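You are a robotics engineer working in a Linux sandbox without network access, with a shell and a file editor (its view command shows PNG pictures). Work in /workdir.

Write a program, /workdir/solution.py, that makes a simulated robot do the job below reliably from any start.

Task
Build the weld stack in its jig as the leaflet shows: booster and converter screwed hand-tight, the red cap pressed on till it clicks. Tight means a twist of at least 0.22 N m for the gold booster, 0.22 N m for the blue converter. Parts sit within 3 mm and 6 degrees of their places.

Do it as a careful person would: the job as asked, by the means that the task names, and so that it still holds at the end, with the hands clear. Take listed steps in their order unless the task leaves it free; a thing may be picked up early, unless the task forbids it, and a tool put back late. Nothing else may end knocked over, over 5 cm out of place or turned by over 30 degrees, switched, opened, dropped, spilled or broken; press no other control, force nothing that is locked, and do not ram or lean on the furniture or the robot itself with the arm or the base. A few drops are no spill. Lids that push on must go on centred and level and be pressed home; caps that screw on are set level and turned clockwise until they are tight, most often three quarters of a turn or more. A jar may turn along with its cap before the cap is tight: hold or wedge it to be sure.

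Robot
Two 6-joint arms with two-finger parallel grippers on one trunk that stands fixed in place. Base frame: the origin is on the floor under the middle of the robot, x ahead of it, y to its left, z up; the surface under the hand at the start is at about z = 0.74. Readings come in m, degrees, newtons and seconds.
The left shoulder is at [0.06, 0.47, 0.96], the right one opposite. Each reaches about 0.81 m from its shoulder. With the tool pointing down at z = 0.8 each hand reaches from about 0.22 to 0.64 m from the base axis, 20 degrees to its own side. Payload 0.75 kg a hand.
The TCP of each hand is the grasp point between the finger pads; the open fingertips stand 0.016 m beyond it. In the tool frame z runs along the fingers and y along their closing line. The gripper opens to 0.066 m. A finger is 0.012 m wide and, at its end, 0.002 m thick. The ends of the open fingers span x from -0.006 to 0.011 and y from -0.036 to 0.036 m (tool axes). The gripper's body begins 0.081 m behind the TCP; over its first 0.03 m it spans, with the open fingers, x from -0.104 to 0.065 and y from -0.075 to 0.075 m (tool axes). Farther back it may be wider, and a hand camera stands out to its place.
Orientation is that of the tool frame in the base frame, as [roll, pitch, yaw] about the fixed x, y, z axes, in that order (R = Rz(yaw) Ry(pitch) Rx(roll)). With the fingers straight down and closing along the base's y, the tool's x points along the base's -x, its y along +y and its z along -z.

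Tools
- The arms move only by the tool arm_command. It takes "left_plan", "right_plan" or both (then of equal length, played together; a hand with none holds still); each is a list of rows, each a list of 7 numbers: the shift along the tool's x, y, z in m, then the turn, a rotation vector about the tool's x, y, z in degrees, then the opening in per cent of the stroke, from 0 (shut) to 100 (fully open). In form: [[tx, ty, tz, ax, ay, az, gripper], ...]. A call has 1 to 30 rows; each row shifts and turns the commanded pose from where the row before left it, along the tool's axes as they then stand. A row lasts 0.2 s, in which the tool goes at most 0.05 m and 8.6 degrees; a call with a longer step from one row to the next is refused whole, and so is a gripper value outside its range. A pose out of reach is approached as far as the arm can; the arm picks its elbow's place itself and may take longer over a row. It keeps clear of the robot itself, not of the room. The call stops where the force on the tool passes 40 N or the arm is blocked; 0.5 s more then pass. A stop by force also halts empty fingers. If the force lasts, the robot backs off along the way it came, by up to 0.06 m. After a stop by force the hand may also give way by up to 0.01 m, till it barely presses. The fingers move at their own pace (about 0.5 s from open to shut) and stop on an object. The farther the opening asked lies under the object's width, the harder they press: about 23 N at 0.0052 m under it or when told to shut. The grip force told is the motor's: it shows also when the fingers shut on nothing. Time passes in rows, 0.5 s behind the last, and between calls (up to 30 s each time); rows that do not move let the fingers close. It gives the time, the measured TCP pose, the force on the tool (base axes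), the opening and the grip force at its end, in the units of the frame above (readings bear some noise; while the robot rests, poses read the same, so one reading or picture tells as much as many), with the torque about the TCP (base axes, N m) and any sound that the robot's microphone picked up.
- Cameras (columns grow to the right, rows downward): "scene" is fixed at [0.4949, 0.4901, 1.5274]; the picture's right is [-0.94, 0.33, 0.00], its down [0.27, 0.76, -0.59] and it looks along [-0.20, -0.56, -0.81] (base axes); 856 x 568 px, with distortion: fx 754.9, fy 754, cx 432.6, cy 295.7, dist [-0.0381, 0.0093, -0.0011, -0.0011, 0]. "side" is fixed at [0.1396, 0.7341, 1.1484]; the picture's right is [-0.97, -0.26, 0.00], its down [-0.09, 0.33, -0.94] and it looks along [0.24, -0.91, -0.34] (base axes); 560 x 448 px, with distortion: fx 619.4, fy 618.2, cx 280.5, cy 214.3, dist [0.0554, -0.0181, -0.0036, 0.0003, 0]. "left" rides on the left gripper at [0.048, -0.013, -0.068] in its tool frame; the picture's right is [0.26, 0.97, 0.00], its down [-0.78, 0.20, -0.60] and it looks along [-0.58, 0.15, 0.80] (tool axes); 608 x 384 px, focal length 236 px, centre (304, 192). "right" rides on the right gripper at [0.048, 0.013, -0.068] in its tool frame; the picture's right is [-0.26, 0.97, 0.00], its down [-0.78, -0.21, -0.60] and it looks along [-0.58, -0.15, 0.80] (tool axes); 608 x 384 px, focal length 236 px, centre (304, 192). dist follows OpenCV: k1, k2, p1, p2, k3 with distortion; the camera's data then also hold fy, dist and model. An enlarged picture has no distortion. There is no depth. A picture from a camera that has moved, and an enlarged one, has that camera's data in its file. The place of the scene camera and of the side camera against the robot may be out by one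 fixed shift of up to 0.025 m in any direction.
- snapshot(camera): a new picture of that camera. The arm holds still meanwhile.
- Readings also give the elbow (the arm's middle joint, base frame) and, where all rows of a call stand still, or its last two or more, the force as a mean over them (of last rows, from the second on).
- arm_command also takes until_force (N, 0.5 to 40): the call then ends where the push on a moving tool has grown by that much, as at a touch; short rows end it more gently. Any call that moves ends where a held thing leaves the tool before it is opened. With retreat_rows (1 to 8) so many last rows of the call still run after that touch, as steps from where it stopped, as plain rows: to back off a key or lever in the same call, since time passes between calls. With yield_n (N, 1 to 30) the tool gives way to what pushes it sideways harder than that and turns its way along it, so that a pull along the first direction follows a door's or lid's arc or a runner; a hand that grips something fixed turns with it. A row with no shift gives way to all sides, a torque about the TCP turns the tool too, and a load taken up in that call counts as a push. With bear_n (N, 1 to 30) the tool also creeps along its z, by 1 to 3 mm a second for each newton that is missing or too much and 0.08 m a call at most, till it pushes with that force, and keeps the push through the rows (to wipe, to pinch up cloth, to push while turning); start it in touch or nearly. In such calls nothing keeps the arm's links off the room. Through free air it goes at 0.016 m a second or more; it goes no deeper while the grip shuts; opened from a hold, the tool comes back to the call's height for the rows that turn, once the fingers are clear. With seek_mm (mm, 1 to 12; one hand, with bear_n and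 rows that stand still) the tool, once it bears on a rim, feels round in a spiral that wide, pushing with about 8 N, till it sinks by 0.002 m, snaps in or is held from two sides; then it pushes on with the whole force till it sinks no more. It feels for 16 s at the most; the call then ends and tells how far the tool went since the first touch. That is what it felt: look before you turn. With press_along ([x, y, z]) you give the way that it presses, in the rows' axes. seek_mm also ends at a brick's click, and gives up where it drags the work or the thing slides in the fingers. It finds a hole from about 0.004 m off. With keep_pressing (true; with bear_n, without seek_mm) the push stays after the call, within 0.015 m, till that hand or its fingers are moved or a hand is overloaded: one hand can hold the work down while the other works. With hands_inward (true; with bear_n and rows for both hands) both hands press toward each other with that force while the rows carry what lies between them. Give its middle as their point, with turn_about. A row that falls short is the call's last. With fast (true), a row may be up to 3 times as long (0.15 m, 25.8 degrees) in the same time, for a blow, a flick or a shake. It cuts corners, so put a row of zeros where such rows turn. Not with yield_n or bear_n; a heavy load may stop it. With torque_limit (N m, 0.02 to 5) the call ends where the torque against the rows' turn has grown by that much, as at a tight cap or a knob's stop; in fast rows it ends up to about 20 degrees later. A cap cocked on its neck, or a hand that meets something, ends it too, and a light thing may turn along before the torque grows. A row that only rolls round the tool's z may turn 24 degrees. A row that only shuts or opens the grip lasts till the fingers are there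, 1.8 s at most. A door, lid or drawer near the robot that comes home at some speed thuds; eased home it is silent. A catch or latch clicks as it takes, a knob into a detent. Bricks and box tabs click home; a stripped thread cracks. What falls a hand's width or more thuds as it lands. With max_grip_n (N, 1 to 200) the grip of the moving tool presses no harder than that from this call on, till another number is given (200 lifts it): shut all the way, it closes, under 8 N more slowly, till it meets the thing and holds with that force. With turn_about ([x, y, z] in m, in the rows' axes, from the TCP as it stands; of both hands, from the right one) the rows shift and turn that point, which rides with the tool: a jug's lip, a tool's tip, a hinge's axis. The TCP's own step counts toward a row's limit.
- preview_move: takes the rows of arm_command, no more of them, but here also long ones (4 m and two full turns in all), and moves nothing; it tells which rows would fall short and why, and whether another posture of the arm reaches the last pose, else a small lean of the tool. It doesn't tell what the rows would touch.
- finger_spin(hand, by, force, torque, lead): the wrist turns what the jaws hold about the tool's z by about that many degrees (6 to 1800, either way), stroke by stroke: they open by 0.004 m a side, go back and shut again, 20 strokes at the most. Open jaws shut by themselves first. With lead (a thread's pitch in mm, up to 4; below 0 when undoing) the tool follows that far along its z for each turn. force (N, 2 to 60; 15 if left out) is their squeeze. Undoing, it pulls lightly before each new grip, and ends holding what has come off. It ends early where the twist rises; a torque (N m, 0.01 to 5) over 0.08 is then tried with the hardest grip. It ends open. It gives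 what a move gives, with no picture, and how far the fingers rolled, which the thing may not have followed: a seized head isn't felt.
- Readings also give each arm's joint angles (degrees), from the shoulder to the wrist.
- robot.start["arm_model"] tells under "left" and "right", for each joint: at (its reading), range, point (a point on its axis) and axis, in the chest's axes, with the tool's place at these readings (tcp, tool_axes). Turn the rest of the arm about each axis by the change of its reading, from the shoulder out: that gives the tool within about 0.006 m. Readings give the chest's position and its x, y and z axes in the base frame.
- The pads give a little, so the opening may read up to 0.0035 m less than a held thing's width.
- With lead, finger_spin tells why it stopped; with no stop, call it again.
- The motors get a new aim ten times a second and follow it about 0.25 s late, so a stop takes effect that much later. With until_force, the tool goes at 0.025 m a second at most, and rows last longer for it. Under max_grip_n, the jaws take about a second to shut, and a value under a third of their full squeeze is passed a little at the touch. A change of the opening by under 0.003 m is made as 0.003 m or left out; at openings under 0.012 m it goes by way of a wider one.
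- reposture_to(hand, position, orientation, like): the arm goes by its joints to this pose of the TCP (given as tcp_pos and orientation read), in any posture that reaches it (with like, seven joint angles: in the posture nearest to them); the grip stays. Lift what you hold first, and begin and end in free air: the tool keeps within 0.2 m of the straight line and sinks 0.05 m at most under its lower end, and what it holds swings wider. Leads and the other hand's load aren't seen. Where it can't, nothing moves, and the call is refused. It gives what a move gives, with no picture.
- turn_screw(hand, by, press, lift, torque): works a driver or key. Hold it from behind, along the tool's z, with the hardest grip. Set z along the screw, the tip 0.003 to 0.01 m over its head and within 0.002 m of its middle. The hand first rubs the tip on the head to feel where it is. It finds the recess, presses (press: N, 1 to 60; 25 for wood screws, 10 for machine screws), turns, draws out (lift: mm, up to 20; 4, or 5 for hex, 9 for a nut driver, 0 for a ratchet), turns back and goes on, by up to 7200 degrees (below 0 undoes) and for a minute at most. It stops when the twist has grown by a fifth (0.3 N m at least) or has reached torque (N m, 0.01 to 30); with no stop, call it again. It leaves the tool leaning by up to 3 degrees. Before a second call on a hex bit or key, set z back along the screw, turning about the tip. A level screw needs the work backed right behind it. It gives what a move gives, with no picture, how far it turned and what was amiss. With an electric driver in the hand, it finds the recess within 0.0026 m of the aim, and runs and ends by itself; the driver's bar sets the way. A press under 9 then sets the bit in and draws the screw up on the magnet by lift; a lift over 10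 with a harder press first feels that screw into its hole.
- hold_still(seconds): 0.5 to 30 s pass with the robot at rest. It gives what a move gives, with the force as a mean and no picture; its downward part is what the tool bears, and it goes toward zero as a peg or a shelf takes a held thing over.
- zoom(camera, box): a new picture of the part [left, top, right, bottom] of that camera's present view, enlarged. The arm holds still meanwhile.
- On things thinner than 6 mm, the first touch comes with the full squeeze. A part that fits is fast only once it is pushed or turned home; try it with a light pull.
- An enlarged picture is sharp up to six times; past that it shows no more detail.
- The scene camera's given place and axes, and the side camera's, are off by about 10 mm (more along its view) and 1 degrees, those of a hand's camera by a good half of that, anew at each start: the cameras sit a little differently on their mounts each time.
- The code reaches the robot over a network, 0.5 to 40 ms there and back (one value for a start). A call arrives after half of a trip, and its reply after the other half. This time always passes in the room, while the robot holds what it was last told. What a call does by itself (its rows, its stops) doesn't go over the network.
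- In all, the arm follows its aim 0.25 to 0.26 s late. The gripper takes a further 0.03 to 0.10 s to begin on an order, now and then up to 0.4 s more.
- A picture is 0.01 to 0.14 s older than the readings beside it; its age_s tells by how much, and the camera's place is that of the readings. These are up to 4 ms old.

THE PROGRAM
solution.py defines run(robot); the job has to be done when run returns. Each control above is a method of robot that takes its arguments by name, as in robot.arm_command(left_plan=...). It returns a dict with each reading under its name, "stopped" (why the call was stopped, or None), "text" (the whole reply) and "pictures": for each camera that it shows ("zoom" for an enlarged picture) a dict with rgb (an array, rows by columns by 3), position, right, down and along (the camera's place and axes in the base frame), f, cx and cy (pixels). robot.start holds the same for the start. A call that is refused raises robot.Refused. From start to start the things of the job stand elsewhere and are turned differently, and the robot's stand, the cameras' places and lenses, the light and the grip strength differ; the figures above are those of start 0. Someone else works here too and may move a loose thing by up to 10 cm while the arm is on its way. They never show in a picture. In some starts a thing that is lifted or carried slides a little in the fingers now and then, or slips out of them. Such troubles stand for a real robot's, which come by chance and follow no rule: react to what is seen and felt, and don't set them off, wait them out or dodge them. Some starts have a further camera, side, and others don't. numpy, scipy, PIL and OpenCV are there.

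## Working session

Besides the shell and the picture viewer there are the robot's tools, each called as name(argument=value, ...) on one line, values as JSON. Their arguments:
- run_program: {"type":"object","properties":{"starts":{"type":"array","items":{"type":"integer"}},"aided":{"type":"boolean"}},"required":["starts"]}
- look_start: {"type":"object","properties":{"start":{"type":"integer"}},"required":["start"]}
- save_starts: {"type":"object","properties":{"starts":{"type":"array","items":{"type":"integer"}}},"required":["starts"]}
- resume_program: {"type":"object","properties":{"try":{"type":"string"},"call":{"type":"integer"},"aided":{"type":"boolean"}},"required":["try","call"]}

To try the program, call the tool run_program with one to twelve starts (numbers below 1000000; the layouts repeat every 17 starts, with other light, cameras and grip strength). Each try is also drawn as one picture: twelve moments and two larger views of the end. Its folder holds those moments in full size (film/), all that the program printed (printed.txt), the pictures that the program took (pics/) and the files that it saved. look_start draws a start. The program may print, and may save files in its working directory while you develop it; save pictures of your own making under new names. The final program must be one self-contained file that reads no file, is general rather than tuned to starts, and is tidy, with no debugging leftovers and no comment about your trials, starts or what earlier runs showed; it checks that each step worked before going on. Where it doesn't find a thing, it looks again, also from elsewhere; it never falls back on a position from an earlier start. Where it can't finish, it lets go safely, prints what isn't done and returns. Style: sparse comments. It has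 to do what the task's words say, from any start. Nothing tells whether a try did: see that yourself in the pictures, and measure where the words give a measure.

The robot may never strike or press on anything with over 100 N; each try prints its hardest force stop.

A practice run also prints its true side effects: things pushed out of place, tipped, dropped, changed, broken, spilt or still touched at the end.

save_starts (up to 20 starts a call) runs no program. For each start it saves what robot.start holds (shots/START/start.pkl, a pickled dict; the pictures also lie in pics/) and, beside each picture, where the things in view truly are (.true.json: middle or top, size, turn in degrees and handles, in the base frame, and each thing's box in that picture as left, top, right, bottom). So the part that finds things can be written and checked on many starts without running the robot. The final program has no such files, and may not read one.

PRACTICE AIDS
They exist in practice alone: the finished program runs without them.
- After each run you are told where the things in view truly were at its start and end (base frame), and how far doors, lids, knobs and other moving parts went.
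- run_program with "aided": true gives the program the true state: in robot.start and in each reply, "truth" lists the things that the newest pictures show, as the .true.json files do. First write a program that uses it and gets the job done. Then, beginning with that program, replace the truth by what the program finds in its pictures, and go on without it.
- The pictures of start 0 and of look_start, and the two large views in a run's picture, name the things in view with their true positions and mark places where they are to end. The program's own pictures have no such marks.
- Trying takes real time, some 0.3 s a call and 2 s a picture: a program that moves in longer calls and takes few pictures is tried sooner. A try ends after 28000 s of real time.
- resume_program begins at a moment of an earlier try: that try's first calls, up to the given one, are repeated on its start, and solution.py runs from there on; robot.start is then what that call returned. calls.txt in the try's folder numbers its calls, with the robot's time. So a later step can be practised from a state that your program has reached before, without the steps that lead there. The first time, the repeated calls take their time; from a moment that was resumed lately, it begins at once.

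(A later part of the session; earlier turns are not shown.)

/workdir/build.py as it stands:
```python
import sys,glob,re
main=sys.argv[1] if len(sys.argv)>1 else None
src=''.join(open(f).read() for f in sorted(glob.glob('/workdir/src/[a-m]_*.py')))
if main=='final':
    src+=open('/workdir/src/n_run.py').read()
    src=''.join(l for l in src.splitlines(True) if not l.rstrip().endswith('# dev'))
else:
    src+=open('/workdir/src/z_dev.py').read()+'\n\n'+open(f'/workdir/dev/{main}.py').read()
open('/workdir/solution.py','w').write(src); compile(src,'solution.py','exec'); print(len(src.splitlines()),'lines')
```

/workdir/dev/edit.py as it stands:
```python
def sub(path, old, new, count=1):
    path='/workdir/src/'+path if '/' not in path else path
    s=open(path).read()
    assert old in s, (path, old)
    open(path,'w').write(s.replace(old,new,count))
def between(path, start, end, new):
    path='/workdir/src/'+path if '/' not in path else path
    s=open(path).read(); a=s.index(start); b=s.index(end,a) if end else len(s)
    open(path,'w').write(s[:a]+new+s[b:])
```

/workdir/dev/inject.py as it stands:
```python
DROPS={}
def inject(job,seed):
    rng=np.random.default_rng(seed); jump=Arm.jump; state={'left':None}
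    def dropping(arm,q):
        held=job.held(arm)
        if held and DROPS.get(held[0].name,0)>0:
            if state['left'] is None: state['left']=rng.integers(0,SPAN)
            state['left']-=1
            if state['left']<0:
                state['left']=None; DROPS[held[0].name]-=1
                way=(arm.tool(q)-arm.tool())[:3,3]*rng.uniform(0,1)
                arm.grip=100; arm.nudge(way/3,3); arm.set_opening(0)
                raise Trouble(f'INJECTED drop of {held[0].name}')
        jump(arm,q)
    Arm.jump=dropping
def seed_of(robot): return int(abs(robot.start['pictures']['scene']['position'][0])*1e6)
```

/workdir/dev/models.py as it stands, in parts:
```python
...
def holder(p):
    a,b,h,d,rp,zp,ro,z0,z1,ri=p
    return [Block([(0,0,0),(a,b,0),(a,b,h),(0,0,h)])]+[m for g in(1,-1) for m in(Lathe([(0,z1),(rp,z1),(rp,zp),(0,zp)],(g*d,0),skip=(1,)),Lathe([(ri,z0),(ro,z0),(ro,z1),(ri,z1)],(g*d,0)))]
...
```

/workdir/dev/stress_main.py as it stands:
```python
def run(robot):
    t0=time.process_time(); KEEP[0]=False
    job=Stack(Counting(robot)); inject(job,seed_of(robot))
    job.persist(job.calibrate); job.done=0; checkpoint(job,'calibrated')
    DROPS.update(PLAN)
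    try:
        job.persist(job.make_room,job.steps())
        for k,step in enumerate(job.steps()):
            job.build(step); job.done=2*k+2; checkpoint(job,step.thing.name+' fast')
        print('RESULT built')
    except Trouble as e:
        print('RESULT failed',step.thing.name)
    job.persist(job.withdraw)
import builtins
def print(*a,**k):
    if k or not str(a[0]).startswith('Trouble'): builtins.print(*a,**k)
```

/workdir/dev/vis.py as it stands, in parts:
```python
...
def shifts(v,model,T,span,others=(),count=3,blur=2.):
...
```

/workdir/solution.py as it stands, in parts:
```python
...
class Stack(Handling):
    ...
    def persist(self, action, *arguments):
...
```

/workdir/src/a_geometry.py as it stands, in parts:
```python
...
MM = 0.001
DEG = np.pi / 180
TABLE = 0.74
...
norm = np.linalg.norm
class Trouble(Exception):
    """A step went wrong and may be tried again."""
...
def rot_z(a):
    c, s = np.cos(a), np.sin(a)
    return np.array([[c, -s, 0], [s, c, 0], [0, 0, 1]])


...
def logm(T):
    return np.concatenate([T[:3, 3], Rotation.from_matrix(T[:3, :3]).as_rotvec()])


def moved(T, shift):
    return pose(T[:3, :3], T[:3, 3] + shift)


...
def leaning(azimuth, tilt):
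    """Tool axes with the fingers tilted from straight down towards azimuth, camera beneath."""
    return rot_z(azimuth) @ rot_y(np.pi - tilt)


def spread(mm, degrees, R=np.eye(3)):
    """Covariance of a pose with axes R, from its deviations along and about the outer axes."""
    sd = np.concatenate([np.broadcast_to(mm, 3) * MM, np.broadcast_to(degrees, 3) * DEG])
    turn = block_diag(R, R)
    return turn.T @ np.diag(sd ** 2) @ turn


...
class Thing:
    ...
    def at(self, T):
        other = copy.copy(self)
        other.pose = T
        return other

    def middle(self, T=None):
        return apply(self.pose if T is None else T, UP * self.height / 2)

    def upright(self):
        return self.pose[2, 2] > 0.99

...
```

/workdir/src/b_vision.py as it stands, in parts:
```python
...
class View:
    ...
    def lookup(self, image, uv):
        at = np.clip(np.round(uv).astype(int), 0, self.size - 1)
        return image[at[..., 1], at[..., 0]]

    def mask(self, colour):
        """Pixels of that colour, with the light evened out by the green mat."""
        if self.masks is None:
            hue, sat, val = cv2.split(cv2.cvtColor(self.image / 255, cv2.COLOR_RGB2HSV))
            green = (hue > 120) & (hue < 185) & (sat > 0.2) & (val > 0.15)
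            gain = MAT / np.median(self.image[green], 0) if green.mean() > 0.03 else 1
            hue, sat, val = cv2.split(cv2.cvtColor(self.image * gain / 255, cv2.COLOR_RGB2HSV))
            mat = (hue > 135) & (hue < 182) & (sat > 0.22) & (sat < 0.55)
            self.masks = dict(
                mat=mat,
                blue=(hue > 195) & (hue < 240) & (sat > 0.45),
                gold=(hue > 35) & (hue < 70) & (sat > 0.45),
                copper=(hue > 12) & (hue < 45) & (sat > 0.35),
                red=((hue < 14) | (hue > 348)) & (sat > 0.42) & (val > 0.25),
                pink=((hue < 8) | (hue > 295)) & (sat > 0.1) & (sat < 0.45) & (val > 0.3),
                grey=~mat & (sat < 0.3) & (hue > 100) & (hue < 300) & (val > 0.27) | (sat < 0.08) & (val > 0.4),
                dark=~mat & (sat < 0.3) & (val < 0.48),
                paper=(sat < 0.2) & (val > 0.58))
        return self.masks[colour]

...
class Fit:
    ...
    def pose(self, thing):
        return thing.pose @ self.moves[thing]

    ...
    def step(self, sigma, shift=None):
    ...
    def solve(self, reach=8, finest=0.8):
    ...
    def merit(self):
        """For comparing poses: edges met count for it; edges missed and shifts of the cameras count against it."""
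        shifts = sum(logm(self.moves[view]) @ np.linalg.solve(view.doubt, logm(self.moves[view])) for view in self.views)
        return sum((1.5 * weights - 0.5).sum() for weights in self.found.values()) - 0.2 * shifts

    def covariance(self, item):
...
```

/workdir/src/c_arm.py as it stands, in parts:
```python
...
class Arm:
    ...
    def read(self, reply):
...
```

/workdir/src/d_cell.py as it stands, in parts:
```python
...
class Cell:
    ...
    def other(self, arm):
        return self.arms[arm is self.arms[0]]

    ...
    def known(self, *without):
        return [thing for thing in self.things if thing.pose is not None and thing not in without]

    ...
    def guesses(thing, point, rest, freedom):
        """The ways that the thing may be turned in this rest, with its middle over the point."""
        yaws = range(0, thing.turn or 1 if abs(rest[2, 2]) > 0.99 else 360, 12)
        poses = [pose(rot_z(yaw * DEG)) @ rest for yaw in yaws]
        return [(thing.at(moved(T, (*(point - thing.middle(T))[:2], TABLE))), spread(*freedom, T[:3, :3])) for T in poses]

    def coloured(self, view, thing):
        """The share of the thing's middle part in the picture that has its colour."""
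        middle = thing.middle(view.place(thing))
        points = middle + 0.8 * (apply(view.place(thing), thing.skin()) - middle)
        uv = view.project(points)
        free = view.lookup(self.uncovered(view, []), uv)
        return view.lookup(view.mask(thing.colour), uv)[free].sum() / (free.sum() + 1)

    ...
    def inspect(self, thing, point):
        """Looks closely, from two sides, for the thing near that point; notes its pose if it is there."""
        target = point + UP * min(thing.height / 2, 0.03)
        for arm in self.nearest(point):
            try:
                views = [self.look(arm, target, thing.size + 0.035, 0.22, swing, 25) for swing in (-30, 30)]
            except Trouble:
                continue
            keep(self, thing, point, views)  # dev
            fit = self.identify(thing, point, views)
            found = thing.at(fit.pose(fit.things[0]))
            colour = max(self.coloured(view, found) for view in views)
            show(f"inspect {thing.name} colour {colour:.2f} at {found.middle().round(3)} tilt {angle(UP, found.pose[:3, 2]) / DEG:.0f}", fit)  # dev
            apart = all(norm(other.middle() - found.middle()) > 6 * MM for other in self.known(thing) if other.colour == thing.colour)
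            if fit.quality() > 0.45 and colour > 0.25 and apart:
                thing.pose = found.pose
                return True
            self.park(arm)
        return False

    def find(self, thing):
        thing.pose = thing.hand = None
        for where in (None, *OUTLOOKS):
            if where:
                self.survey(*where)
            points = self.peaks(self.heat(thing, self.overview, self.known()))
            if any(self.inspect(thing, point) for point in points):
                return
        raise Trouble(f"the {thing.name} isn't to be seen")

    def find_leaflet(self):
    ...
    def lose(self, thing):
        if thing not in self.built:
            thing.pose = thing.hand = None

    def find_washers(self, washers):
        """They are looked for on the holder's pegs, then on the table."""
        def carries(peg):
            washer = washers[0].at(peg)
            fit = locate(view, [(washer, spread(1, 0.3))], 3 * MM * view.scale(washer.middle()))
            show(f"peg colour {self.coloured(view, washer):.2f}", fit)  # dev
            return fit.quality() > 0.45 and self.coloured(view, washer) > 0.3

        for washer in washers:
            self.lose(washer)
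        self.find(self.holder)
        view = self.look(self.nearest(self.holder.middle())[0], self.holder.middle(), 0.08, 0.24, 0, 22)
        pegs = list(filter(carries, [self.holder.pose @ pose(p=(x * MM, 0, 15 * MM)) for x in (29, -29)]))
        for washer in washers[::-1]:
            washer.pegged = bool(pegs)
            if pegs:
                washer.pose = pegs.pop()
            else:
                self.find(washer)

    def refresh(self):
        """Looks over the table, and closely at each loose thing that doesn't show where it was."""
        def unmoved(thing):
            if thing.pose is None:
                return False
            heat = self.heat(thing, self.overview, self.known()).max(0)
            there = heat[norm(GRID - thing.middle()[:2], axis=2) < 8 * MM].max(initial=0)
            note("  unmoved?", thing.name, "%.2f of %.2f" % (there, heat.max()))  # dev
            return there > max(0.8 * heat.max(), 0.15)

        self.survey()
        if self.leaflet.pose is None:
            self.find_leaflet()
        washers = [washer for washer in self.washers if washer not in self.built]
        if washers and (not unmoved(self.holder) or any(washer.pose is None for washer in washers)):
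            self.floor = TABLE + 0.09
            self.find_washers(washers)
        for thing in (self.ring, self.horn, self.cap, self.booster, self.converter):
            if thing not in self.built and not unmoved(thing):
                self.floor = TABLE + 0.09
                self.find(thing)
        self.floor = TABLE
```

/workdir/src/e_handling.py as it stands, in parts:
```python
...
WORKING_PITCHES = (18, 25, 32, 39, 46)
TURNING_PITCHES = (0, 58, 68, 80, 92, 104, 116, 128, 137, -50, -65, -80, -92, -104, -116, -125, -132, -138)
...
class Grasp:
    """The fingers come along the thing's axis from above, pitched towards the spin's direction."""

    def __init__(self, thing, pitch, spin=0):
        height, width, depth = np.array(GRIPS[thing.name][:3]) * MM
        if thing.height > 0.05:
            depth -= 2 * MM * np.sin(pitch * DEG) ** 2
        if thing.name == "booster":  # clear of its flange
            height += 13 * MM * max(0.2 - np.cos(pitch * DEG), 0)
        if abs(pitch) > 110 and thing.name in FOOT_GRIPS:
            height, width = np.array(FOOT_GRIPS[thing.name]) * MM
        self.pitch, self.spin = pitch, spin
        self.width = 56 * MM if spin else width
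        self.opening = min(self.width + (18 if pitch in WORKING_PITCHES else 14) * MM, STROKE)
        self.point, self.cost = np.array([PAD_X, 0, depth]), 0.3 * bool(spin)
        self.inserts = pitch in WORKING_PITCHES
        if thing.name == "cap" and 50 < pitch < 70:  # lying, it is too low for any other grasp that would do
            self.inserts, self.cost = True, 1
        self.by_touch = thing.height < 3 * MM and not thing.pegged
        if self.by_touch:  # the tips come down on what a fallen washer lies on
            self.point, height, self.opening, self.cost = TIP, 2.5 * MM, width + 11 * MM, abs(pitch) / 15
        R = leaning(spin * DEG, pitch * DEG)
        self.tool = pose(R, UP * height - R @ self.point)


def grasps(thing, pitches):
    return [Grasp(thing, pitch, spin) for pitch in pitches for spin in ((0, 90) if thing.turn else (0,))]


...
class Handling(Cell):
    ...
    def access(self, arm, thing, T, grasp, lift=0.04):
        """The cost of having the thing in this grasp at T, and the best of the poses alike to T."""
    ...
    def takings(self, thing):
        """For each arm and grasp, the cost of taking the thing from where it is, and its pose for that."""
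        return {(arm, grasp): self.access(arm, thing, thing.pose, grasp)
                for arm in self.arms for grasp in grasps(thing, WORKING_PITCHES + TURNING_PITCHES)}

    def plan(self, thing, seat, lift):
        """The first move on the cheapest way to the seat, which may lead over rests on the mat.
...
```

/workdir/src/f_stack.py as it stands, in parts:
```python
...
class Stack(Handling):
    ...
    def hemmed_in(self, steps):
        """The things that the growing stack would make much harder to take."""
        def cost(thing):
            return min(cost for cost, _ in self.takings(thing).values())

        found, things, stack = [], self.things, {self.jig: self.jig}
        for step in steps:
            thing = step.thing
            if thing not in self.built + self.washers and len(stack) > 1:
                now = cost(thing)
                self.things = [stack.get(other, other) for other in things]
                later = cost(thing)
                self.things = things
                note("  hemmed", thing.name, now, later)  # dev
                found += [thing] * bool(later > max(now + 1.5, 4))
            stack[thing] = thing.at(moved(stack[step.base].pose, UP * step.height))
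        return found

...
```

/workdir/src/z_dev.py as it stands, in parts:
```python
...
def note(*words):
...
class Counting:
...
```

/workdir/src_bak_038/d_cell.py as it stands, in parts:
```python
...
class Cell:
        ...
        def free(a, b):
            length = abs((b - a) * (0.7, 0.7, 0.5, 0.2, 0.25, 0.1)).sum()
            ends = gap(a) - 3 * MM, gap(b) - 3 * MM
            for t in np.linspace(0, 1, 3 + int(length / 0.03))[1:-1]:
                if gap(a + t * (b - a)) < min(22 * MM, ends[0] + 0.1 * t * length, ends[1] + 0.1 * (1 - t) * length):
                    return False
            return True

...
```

```bash
cd /workdir && python3 - <<'E'
exec(open('dev/edit.py').read())
f='e_handling.py'
sub(f,'''    """The fingers come along the thing's axis from above, pitched towards the spin's direction."""

    def __init__(self, thing, pitch, spin=0):''','''    """The fingers come along the thing's axis from above, pitched towards the spin's direction.

    With a roll they close on its two ends.
    """

    def __init__(self, thing, pitch, spin=0, roll=0):''')
sub(f,'''        self.pitch, self.spin = pitch, spin
''','''        if roll:
            height, width = thing.height / 2, thing.height
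        self.pitch, self.spin = pitch, spin or roll  # dev
''')
sub(f,'''R = leaning(spin * DEG, pitch * DEG)
''','''R = leaning(spin * DEG, pitch * DEG) @ rot_z(roll * DEG)
''')
sub(f,'''    return [Grasp(thing, pitch, spin) for pitch in pitches for spin in ((0, 90) if thing.turn else (0,))]
''','''    return [Grasp(thing, pitch, spin) for pitch in pitches for spin in ((0, 90) if thing.turn else (0,))]
''')
sub(f,'''        return {(arm, grasp): self.access(arm, thing, thing.pose, grasp)
                for arm in self.arms for grasp in grasps(thing, WORKING_PITCHES + TURNING_PITCHES)}''',
'''        options = grasps(thing, WORKING_PITCHES + TURNING_PITCHES)
        if thing in (self.cap, self.ring):
            options += [Grasp(thing, 90, roll=roll) for roll in (90, -90)]
        return {(arm, grasp): self.access(arm, thing, thing.pose, grasp) for arm in self.arms for grasp in options}''')
E
time OMP_NUM_THREADS=1 python3 dev/ev_cap.py
```

```text
17 (0.39 -0.10 j37 l223) r68 | (0.46 -0.12 j47 l156) r92 r58 | (0.40 -0.02 j19 l209) l90 l58 | (0.47 -0.09 j13 l146) r90 r58
18 (0.43 -0.02 j33 l210) r-116 r58 | (0.50 -0.12 j40 l130) r68 | (0.63 -0.10 j75 l12) FAIL | (0.45 -0.04 j18 l193) r-116 r58
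19 (0.52 -0.16 j14 l102) FAIL | (0.40 -0.13 j21 l228) r68 | (0.49 -0.20 j21 l129) r90 r68 | (0.53 -0.12 j17 l102) FAIL
20 (0.38 -0.15 j84 l251) r68 | (0.40 -0.17 j93 l227) r68 | (0.36 -0.14 j84 l263) r68 | (0.33 -0.22 j163 l291) r68
21 (0.48 -0.15 j121 l160) r92 r58 | (0.39 -0.08 j93 l254) r92 r58 | (0.43 -0.05 j45 l214) r58 | (0.30 -0.01 j163 l337) r68
22 (0.39 -0.11 j33 l184) r68 | (0.51 0.02 j44 l67) FAIL | (0.37 -0.11 j31 l205) r68 | (0.50 -0.14 j69 l78) r68
23 (0.53 -0.22 j141 l91) r92 r58 | (0.41 -0.16 j83 l209) r68 | (0.56 -0.21 j136 l59) r68 | (0.55 -0.06 j35 l62) r90 r58
24 (0.38 -0.18 j97 l175) r68 | (0.31 -0.17 j101 l237) r68 | (0.23 -0.29 j250 l356) r58 | (0.38 0.06 j10 l178) FAIL
25 (0.54 -0.18 j33 l88) r90 r68 | (0.40 -0.18 j25 l235) r68 | (0.34 -0.23 j78 l287) r90 r68 | (0.41 -0.21 j12 l222) FAIL
26 (0.28 -0.25 j141 l355) r58 | (0.38 -0.40 j169 l249) r68 | (0.47 -0.32 j86 l165) r68 | (0.41 -0.49 j258 l242) r68
27 (0.36 -0.18 j61 l273) r68 | (0.37 -0.15 j50 l260) r90 r68 | (0.37 -0.14 j53 l263) r68 | (0.40 -0.15 j22 l232) r68
29 (0.35 -0.28 j208 l269) r58 | (0.44 -0.22 j141 l185) r68 | (0.51 -0.12 j41 l105) r90 r58 | (0.36 -0.31 j233 l270) r68
fails 6 of 48
real	2m46.268s
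user	5m17.124s
sys	0m0.477s
```

```bash
cd /workdir && python3 - <<'E'
exec(open('dev/edit.py').read())
f='b_vision.py'
sub(f,'''                paper=(sat < 0.2) & (val > 0.58))''','''                paper=(sat < 0.2) & (val > 0.58),
                glare=self.image.max(2) > 245)''')
sub(f,'''        shifts = sum(logm(self.moves[view]) @ np.linalg.solve(view.doubt, logm(self.moves[view])) for view in self.views)
        return sum((1.5 * weights - 0.5).sum() for weights in self.found.values()) - 0.2 * shifts
''','''        shifts = {view: logm(self.moves[view]) for view in self.views}
        strain = sum(shift @ np.linalg.solve(view.doubt, shift) for view, shift in shifts.items())
        return sum((1.5 * weights - 0.5).sum() for weights in self.found.values()) - 0.2 * strain
''')
f='d_cell.py'
sub(f,'''        return [(thing.at(moved(T, (*(point - thing.middle(T))[:2], TABLE))), spread(*freedom, T[:3, :3])) for T in poses]
''','''        return [(thing.at(moved(T, point - thing.middle(T) * (1, 1, 0))), spread(*freedom, T[:3, :3])) for T in poses]
''')
sub(f,'''        """The share of the thing's middle part in the picture that has its colour."""''','''        """The share of the thing's middle part in the picture that has its colour or mirrors the lamp."""''')
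sub(f,'''view.lookup(view.mask(thing.colour), uv)[free].sum() / (free.sum() + 1)''','''view.lookup(view.mask(thing.colour) | view.mask("glare"), uv)[free].sum() / (free.sum() + 1)''')
sub(f,'''            apart = all(norm(other.middle() - found.middle()) > 6 * MM for other in self.known(thing) if other.colour == thing.colour)
''','''            twins = [other for other in self.known(thing) if other.colour == thing.colour]
            apart = all(norm(other.middle() - found.middle()) > 6 * MM for other in twins)
''')
sub(f,'''            if any(self.inspect(thing, point) for point in points):
                return
        raise Trouble(f"the {thing.name} isn't to be seen")
''','''            if any(self.inspect(thing, point) for point in points):
                return True
        return False
''')
between(f,'''    def find_washers(self, washers):''','''    def refresh(self):''','''    def find_washers(self, washers):
        """They are looked for on the holder's pegs, then on the table. One that has fallen is used first."""
        for washer in washers:
            self.lose(washer)
        pegs = []
        if self.find(self.holder):
            pegs = [self.holder.pose @ pose(p=(x * MM, 0, 15 * MM)) for x in (29, -29)]
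        for washer in washers:
            if not (any(self.inspect(washer, peg[:3, 3]) for peg in pegs) or self.find(washer)):
                break
            gaps = [norm((peg - washer.pose)[:3, 3]) for peg in pegs]
            washer.pegged = washer.upright() and min(gaps, default=1) < 3 * MM
            note("pegged", washer.pegged, np.round(np.array(gaps) / MM, 1))  # dev
            if washer.pegged:
                washer.pose = pegs.pop(np.argmin(gaps))
        first, last = washers[0], washers[-1]
        if last.pose is not None and not last.pegged:
            first.pose, first.pegged, last.pose, last.pegged = last.pose, last.pegged, first.pose, first.pegged

''')
f='f_stack.py'
sub(f,'''            if thing not in self.built + self.washers and len(stack) > 1:''','''            if thing in self.known(*self.built, *self.washers) and len(stack) > 1:''')
sub(f,'''        thing = step.thing
        if move := self.plan(''','''        thing = step.thing
        if thing.pose is None:
            raise Trouble(f"the {thing.name} isn't to be seen")
        if move := self.plan(''')
E
grep -n "self.find(" src/*.py; cat dev/drop_main.py; cat dev/t4.py | head -30
```

```text
src/d_cell.py:432:        if self.find(self.holder):
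src/d_cell.py:435:            if not (any(self.inspect(washer, peg[:3, 3]) for peg in pegs) or self.find(washer)):
src/d_cell.py:466:                self.find(thing)
def run(robot):
    t0=time.process_time(); KEEP[0]=True
    job=Stack(Counting(robot)); inject(job,seed_of(robot))
    job.persist(job.calibrate); job.done=0; checkpoint(job,'calibrated')
    steps=job.steps()
    try:
        job.build(steps[0]); job.done=2; checkpoint(job,'horn')
    except Trouble: return print('RESULT no horn')
    def cap():
        for _ in range(5):
            job.refresh()
            seat=min(((c,T) for c,T in job.resting_places(job.cap) if T[2,2]>.99 and .33<T[0,3]<.5 and .1<abs(T[1,3])<.3),key=lambda o:o[0])[1]
            move=job.plan(job.cap,seat,0.04)
            if not move: raise Trouble('no plan')
            job.shift(job.cap,*move)
            if move[-1]: return
    def few(action,*a):
        for again in range(5):
            try:
                if again: job.let_go()
                action(*a); return 'ok'
            except Trouble as e: note('TROUBLE',e)
        job.let_go(); return 'FAILED'
    DROPS.update({'first washer':2,'cap':2})
    print('washer',few(job.place,steps[1])); job.built+=job.washers
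    job.washers[1].pose=None; job.things.remove(job.washers[1]); job.built.pop(); job.washers.pop()
    print('cap',few(cap))
    job.persist(job.withdraw); job.survey()
    print('cpu %.0f'%(time.process_time()-t0))
def run(robot):
    job=restore(Stack,Counting(robot),'/workdir/runs/033_start0/ck_302.pkl')
    for step in job.steps()[2:6]:
        job.fit_on(step); checkpoint(job,step.thing.name)
    step=job.steps()[6]
    arm,g=job.bring(step); job.grasp=(arm.name,g.pitch,g.spin); checkpoint(job,'cap on')
```

```bash
cd /workdir && cat > dev/t5.py <<'E'
def run(robot):
    t0=time.process_time()
    job=Stack(Counting(robot))
    job.persist(job.calibrate)
    t1=time.process_time(); job.refresh()
    print([w.pegged for w in job.washers], 'cpu %.0f %.0f'%(t1-t0,time.process_time()-t1))
E
python3 build.py t5
```

```text
1956 lines
```

run_program(starts=[17,19,22,24,29,32], aided=true)

```text
start 17: the program ran to its end; ended at 154 s after 128 calls; force stops 0; side effects: none; picture: runs/052_start17/film.png
truly, at the start (base frame, m): silver horn middle [0.361, 0.04, 0.778], turned 89.0 degrees; copper washer middle [0.545, 0.14, 0.756], turned -84.0 degrees; black mounting ring middle [0.323, 0.185, 0.747], turned 24.0 degrees; copper washer middle [0.551, 0.082, 0.756], turned -84.0 degrees; gold booster middle [0.548, -0.131, 0.761], turned -93.0 degrees; blue converter middle [0.45, -0.147, 0.761], turned 111.0 degrees; red dust cap middle [0.361, -0.085, 0.748], turned 89.0 degrees; washer holder middle [0.548, 0.111, 0.749], turned -84.0 degrees; leaflet middle [0.71, -0.041, 0.873], turned -87.0 degrees
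truly, at the end (base frame, m): silver horn middle [0.384, 0.091, 0.779], turned 85.0 degrees; copper washer middle [0.545, 0.14, 0.756], turned -84.0 degrees; black mounting ring middle [0.323, 0.185, 0.747], turned 24.0 degrees; copper washer middle [0.551, 0.082, 0.756], turned -84.0 degrees; gold booster middle [0.548, -0.131, 0.761], turned -93.0 degrees; blue converter middle [0.45, -0.147, 0.761], turned 111.0 degrees; red dust cap middle [0.361, -0.085, 0.748], turned 89.0 degrees; washer holder middle [0.548, 0.111, 0.749], turned -84.0 degrees; leaflet middle [0.71, -0.041, 0.873], turned -87.0 degrees
[np.True_, np.True_] cpu 9 23

start 19: the program ran to its end; ended at 149 s after 123 calls; force stops 0; side effects: none; picture: runs/052_start19/film.png
truly, at the start (base frame, m): silver horn middle [0.416, 0.075, 0.778], turned 109.0 degrees; copper washer middle [0.504, 0.105, 0.756], turned -86.0 degrees; black mounting ring middle [0.374, -0.221, 0.747], turned -81.0 degrees; copper washer middle [0.508, 0.047, 0.756], turned -86.0 degrees; gold booster middle [0.331, 0.079, 0.761], turned -19.0 degrees; blue converter middle [0.373, -0.09, 0.761], turned -54.0 degrees; red dust cap middle [0.485, -0.277, 0.748], turned 32.0 degrees; washer holder middle [0.506, 0.076, 0.749], turned -86.0 degrees
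truly, at the end (base frame, m): silver horn middle [0.416, 0.075, 0.778], turned 109.0 degrees; copper washer middle [0.504, 0.105, 0.756], turned -86.0 degrees; black mounting ring middle [0.374, -0.221, 0.747], turned -81.0 degrees; copper washer middle [0.508, 0.047, 0.756], turned -86.0 degrees; gold booster middle [0.331, 0.079, 0.761], turned -19.0 degrees; blue converter middle [0.373, -0.09, 0.761], turned -54.0 degrees; red dust cap middle [0.485, -0.277, 0.748], turned 32.0 degrees; washer holder middle [0.506, 0.076, 0.749], turned -86.0 degrees; leaflet middle [0.724, -0.139, 0.873], turned -93.0 degrees
[np.True_, np.True_] cpu 9 23

start 22: the program ran to its end; ended at 153 s after 126 calls; force stops 0; side effects: none; picture: runs/052_start22/film.png
truly, at the start (base frame, m): silver horn middle [0.295, -0.012, 0.778], turned -139.0 degrees; copper washer middle [0.496, 0.23, 0.756], turned -121.0 degrees; black mounting ring middle [0.375, 0.271, 0.747], turned 139.0 degrees; copper washer middle [0.466, 0.181, 0.756], turned -121.0 degrees; gold booster middle [0.36, -0.201, 0.761], turned 35.0 degrees; blue converter middle [0.295, -0.138, 0.761], turned -174.0 degrees; red dust cap middle [0.513, -0.11, 0.748], turned 55.0 degrees; washer holder middle [0.481, 0.205, 0.749], turned -121.0 degrees; leaflet middle [0.669, -0.029, 0.873], turned -89.0 degrees
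truly, at the end (base frame, m): silver horn middle [0.295, -0.012, 0.778], turned -139.0 degrees; copper washer middle [0.496, 0.23, 0.756], turned -121.0 degrees; black mounting ring middle [0.375, 0.271, 0.747], turned 139.0 degrees; copper washer middle [0.466, 0.181, 0.756], turned -121.0 degrees; gold booster middle [0.36, -0.201, 0.761], turned 35.0 degrees; blue converter middle [0.295, -0.138, 0.761], turned -174.0 degrees; red dust cap middle [0.513, -0.11, 0.748], turned 55.0 degrees; washer holder middle [0.481, 0.205, 0.749], turned -121.0 degrees; leaflet middle [0.669, -0.029, 0.873], turned -89.0 degrees
[np.True_, np.True_] cpu 9 23

start 24: the program ran to its end; ended at 165 s after 131 calls; force stops 0; side effects: none; picture: runs/052_start24/film.png
truly, at the start (base frame, m): silver horn middle [0.497, -0.033, 0.778], turned -61.0 degrees; copper washer middle [0.391, 0.185, 0.756], turned -74.0 degrees; black mounting ring middle [0.289, 0.161, 0.747], turned 25.0 degrees; copper washer middle [0.406, 0.129, 0.756], turned -74.0 degrees; gold booster middle [0.431, -0.257, 0.761], turned 25.0 degrees; blue converter middle [0.474, -0.139, 0.761], turned 33.0 degrees; red dust cap middle [0.257, -0.338, 0.748], turned 32.0 degrees; washer holder middle [0.399, 0.157, 0.749], turned -74.0 degrees; leaflet middle [0.654, 0.084, 0.873], turned -91.0 degrees
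truly, at the end (base frame, m): silver horn middle [0.497, -0.033, 0.778], turned -61.0 degrees; copper washer middle [0.391, 0.185, 0.756], turned -74.0 degrees; black mounting ring middle [0.289, 0.161, 0.747], turned 25.0 degrees; copper washer middle [0.406, 0.129, 0.756], turned -74.0 degrees; gold booster middle [0.431, -0.257, 0.761], turned 25.0 degrees; blue converter middle [0.474, -0.139, 0.761], turned 33.0 degrees; red dust cap middle [0.257, -0.338, 0.748], turned 32.0 degrees; washer holder middle [0.399, 0.157, 0.749], turned -74.0 degrees; leaflet middle [0.654, 0.084, 0.873], turned -91.0 degrees
[np.True_, np.True_] cpu 9 25

start 29: the program ran to its end; ended at 153 s after 126 calls; force stops 0; side effects: none; picture: runs/052_start29/film.png
truly, at the start (base frame, m): silver horn middle [0.433, 0.172, 0.778], turned -100.0 degrees; copper washer middle [0.548, 0.132, 0.756], turned -87.0 degrees; black mounting ring middle [0.312, 0.062, 0.747], turned -103.0 degrees; copper washer middle [0.552, 0.074, 0.756], turned -87.0 degrees; gold booster middle [0.55, -0.057, 0.761], turned -38.0 degrees; blue converter middle [0.521, -0.208, 0.761], turned -55.0 degrees; red dust cap middle [0.466, -0.288, 0.748], turned 125.0 degrees; washer holder middle [0.55, 0.103, 0.749], turned -87.0 degrees
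truly, at the end (base frame, m): silver horn middle [0.433, 0.172, 0.778], turned -100.0 degrees; copper washer middle [0.548, 0.132, 0.756], turned -87.0 degrees; black mounting ring middle [0.312, 0.062, 0.747], turned -103.0 degrees; copper washer middle [0.552, 0.074, 0.756], turned -87.0 degrees; gold booster middle [0.55, -0.057, 0.761], turned -38.0 degrees; blue converter middle [0.521, -0.208, 0.761], turned -55.0 degrees; red dust cap middle [0.466, -0.288, 0.748], turned 125.0 degrees; washer holder middle [0.55, 0.103, 0.749], turned -87.0 degrees; leaflet middle [0.719, -0.047, 0.873], turned -88.0 degrees
[np.True_, np.True_] cpu 9 23

start 32: the program ran to its end; ended at 154 s after 126 calls; force stops 0; side effects: none; picture: runs/052_start32/film.png
truly, at the start (base frame, m): silver horn middle [0.36, 0.105, 0.778], turned 164.0 degrees; copper washer middle [0.56, 0.158, 0.756], turned -97.0 degrees; black mounting ring middle [0.387, 0.221, 0.747], turned 178.0 degrees; copper washer middle [0.553, 0.101, 0.756], turned -97.0 degrees; gold booster middle [0.385, -0.385, 0.761], turned -118.0 degrees; blue converter middle [0.608, -0.141, 0.761], turned 36.0 degrees; red dust cap middle [0.484, -0.353, 0.748], turned 85.0 degrees; washer holder middle [0.557, 0.129, 0.749], turned -97.0 degrees
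truly, at the end (base frame, m): silver horn middle [0.36, 0.105, 0.778], turned 164.0 degrees; copper washer middle [0.56, 0.158, 0.756], turned -97.0 degrees; black mounting ring middle [0.387, 0.221, 0.747], turned 178.0 degrees; copper washer middle [0.553, 0.101, 0.756], turned -97.0 degrees; gold booster middle [0.385, -0.385, 0.761], turned -118.0 degrees; blue converter middle [0.608, -0.141, 0.761], turned 36.0 degrees; red dust cap middle [0.484, -0.353, 0.748], turned 85.0 degrees; leaflet middle [0.777, -0.053, 0.873], turned -91.0 degrees; washer holder middle [0.557, 0.129, 0.749], turned -97.0 degrees
[np.True_, np.True_] cpu 9 25
```

```bash
cd /workdir && grep -h "pegged\|inspect .*washer" runs/052_start*/log.txt | cut -c1-150
```

```text
[91 98s] inspect first washer colour 0.96 at [0.547 0.142 0.756] tilt 0 | first washer 0.69 ; first washer 0.66
[91 98s] pegged True [ 0.7 58.6]
[97 105s] inspect second washer colour 0.96 at [0.553 0.084 0.756] tilt 0 | second washer 0.70 ; second washer 0.67
[97 105s] pegged True [0.7]
[87 93s] inspect first washer colour 0.96 at [0.506 0.101 0.756] tilt 0 | first washer 0.65 ; first washer 0.65
[87 93s] pegged True [ 0.2 58.2]
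[93 101s] inspect second washer colour 0.96 at [0.51  0.043 0.756] tilt 0 | second washer 0.63 ; second washer 0.63
[93 101s] pegged True [0.4]
[90 97s] inspect first washer colour 0.96 at [0.5   0.229 0.756] tilt 0 | first washer 0.71 ; first washer 0.72
[90 97s] pegged True [ 0.8 58.4]
[96 105s] inspect second washer colour 0.96 at [0.471 0.18  0.756] tilt 0 | second washer 0.72 ; second washer 0.74
[96 105s] pegged True [0.9]
[92 102s] inspect first washer colour 0.96 at [0.395 0.18  0.756] tilt 0 | first washer 0.67 ; first washer 0.66
[92 102s] pegged True [ 0.5 58.3]
[98 110s] inspect second washer colour 0.96 at [0.41  0.124 0.756] tilt 1 | second washer 0.69 ; second washer 0.65
[98 110s] pegged True [0.8]
[90 97s] inspect first washer colour 0.96 at [0.548 0.127 0.756] tilt 0 | first washer 0.70 ; first washer 0.68
[90 97s] pegged True [ 0.9 58.9]
[96 105s] inspect second washer colour 0.96 at [0.551 0.069 0.756] tilt 0 | second washer 0.69 ; second washer 0.66
[96 105s] pegged True [0.7]
[90 95s] inspect first washer colour 0.96 at [0.562 0.157 0.756] tilt 0 | first washer 0.67 ; first washer 0.69
[90 95s] pegged True [ 1.5 59. ]
[96 103s] inspect second washer colour 0.96 at [0.555 0.099 0.756] tilt 0 | second washer 0.67 ; second washer 0.68
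[96 103s] pegged True [1.3]
```

```bash
cd /workdir && (echo "SPAN=7"; cat dev/inject.py; sed "s/DROPS.update(PLAN)/rng=np.random.default_rng(seed_of(robot)+1); DROPS.update({str(n):1 for n in [rng.choice(['first washer','second washer']),rng.choice(['horn','booster','ring','converter']),'cap']}); print(list(DROPS))/" dev/stress_main.py) > dev/stress.py && python3 build.py stress
```

```text
1983 lines
```

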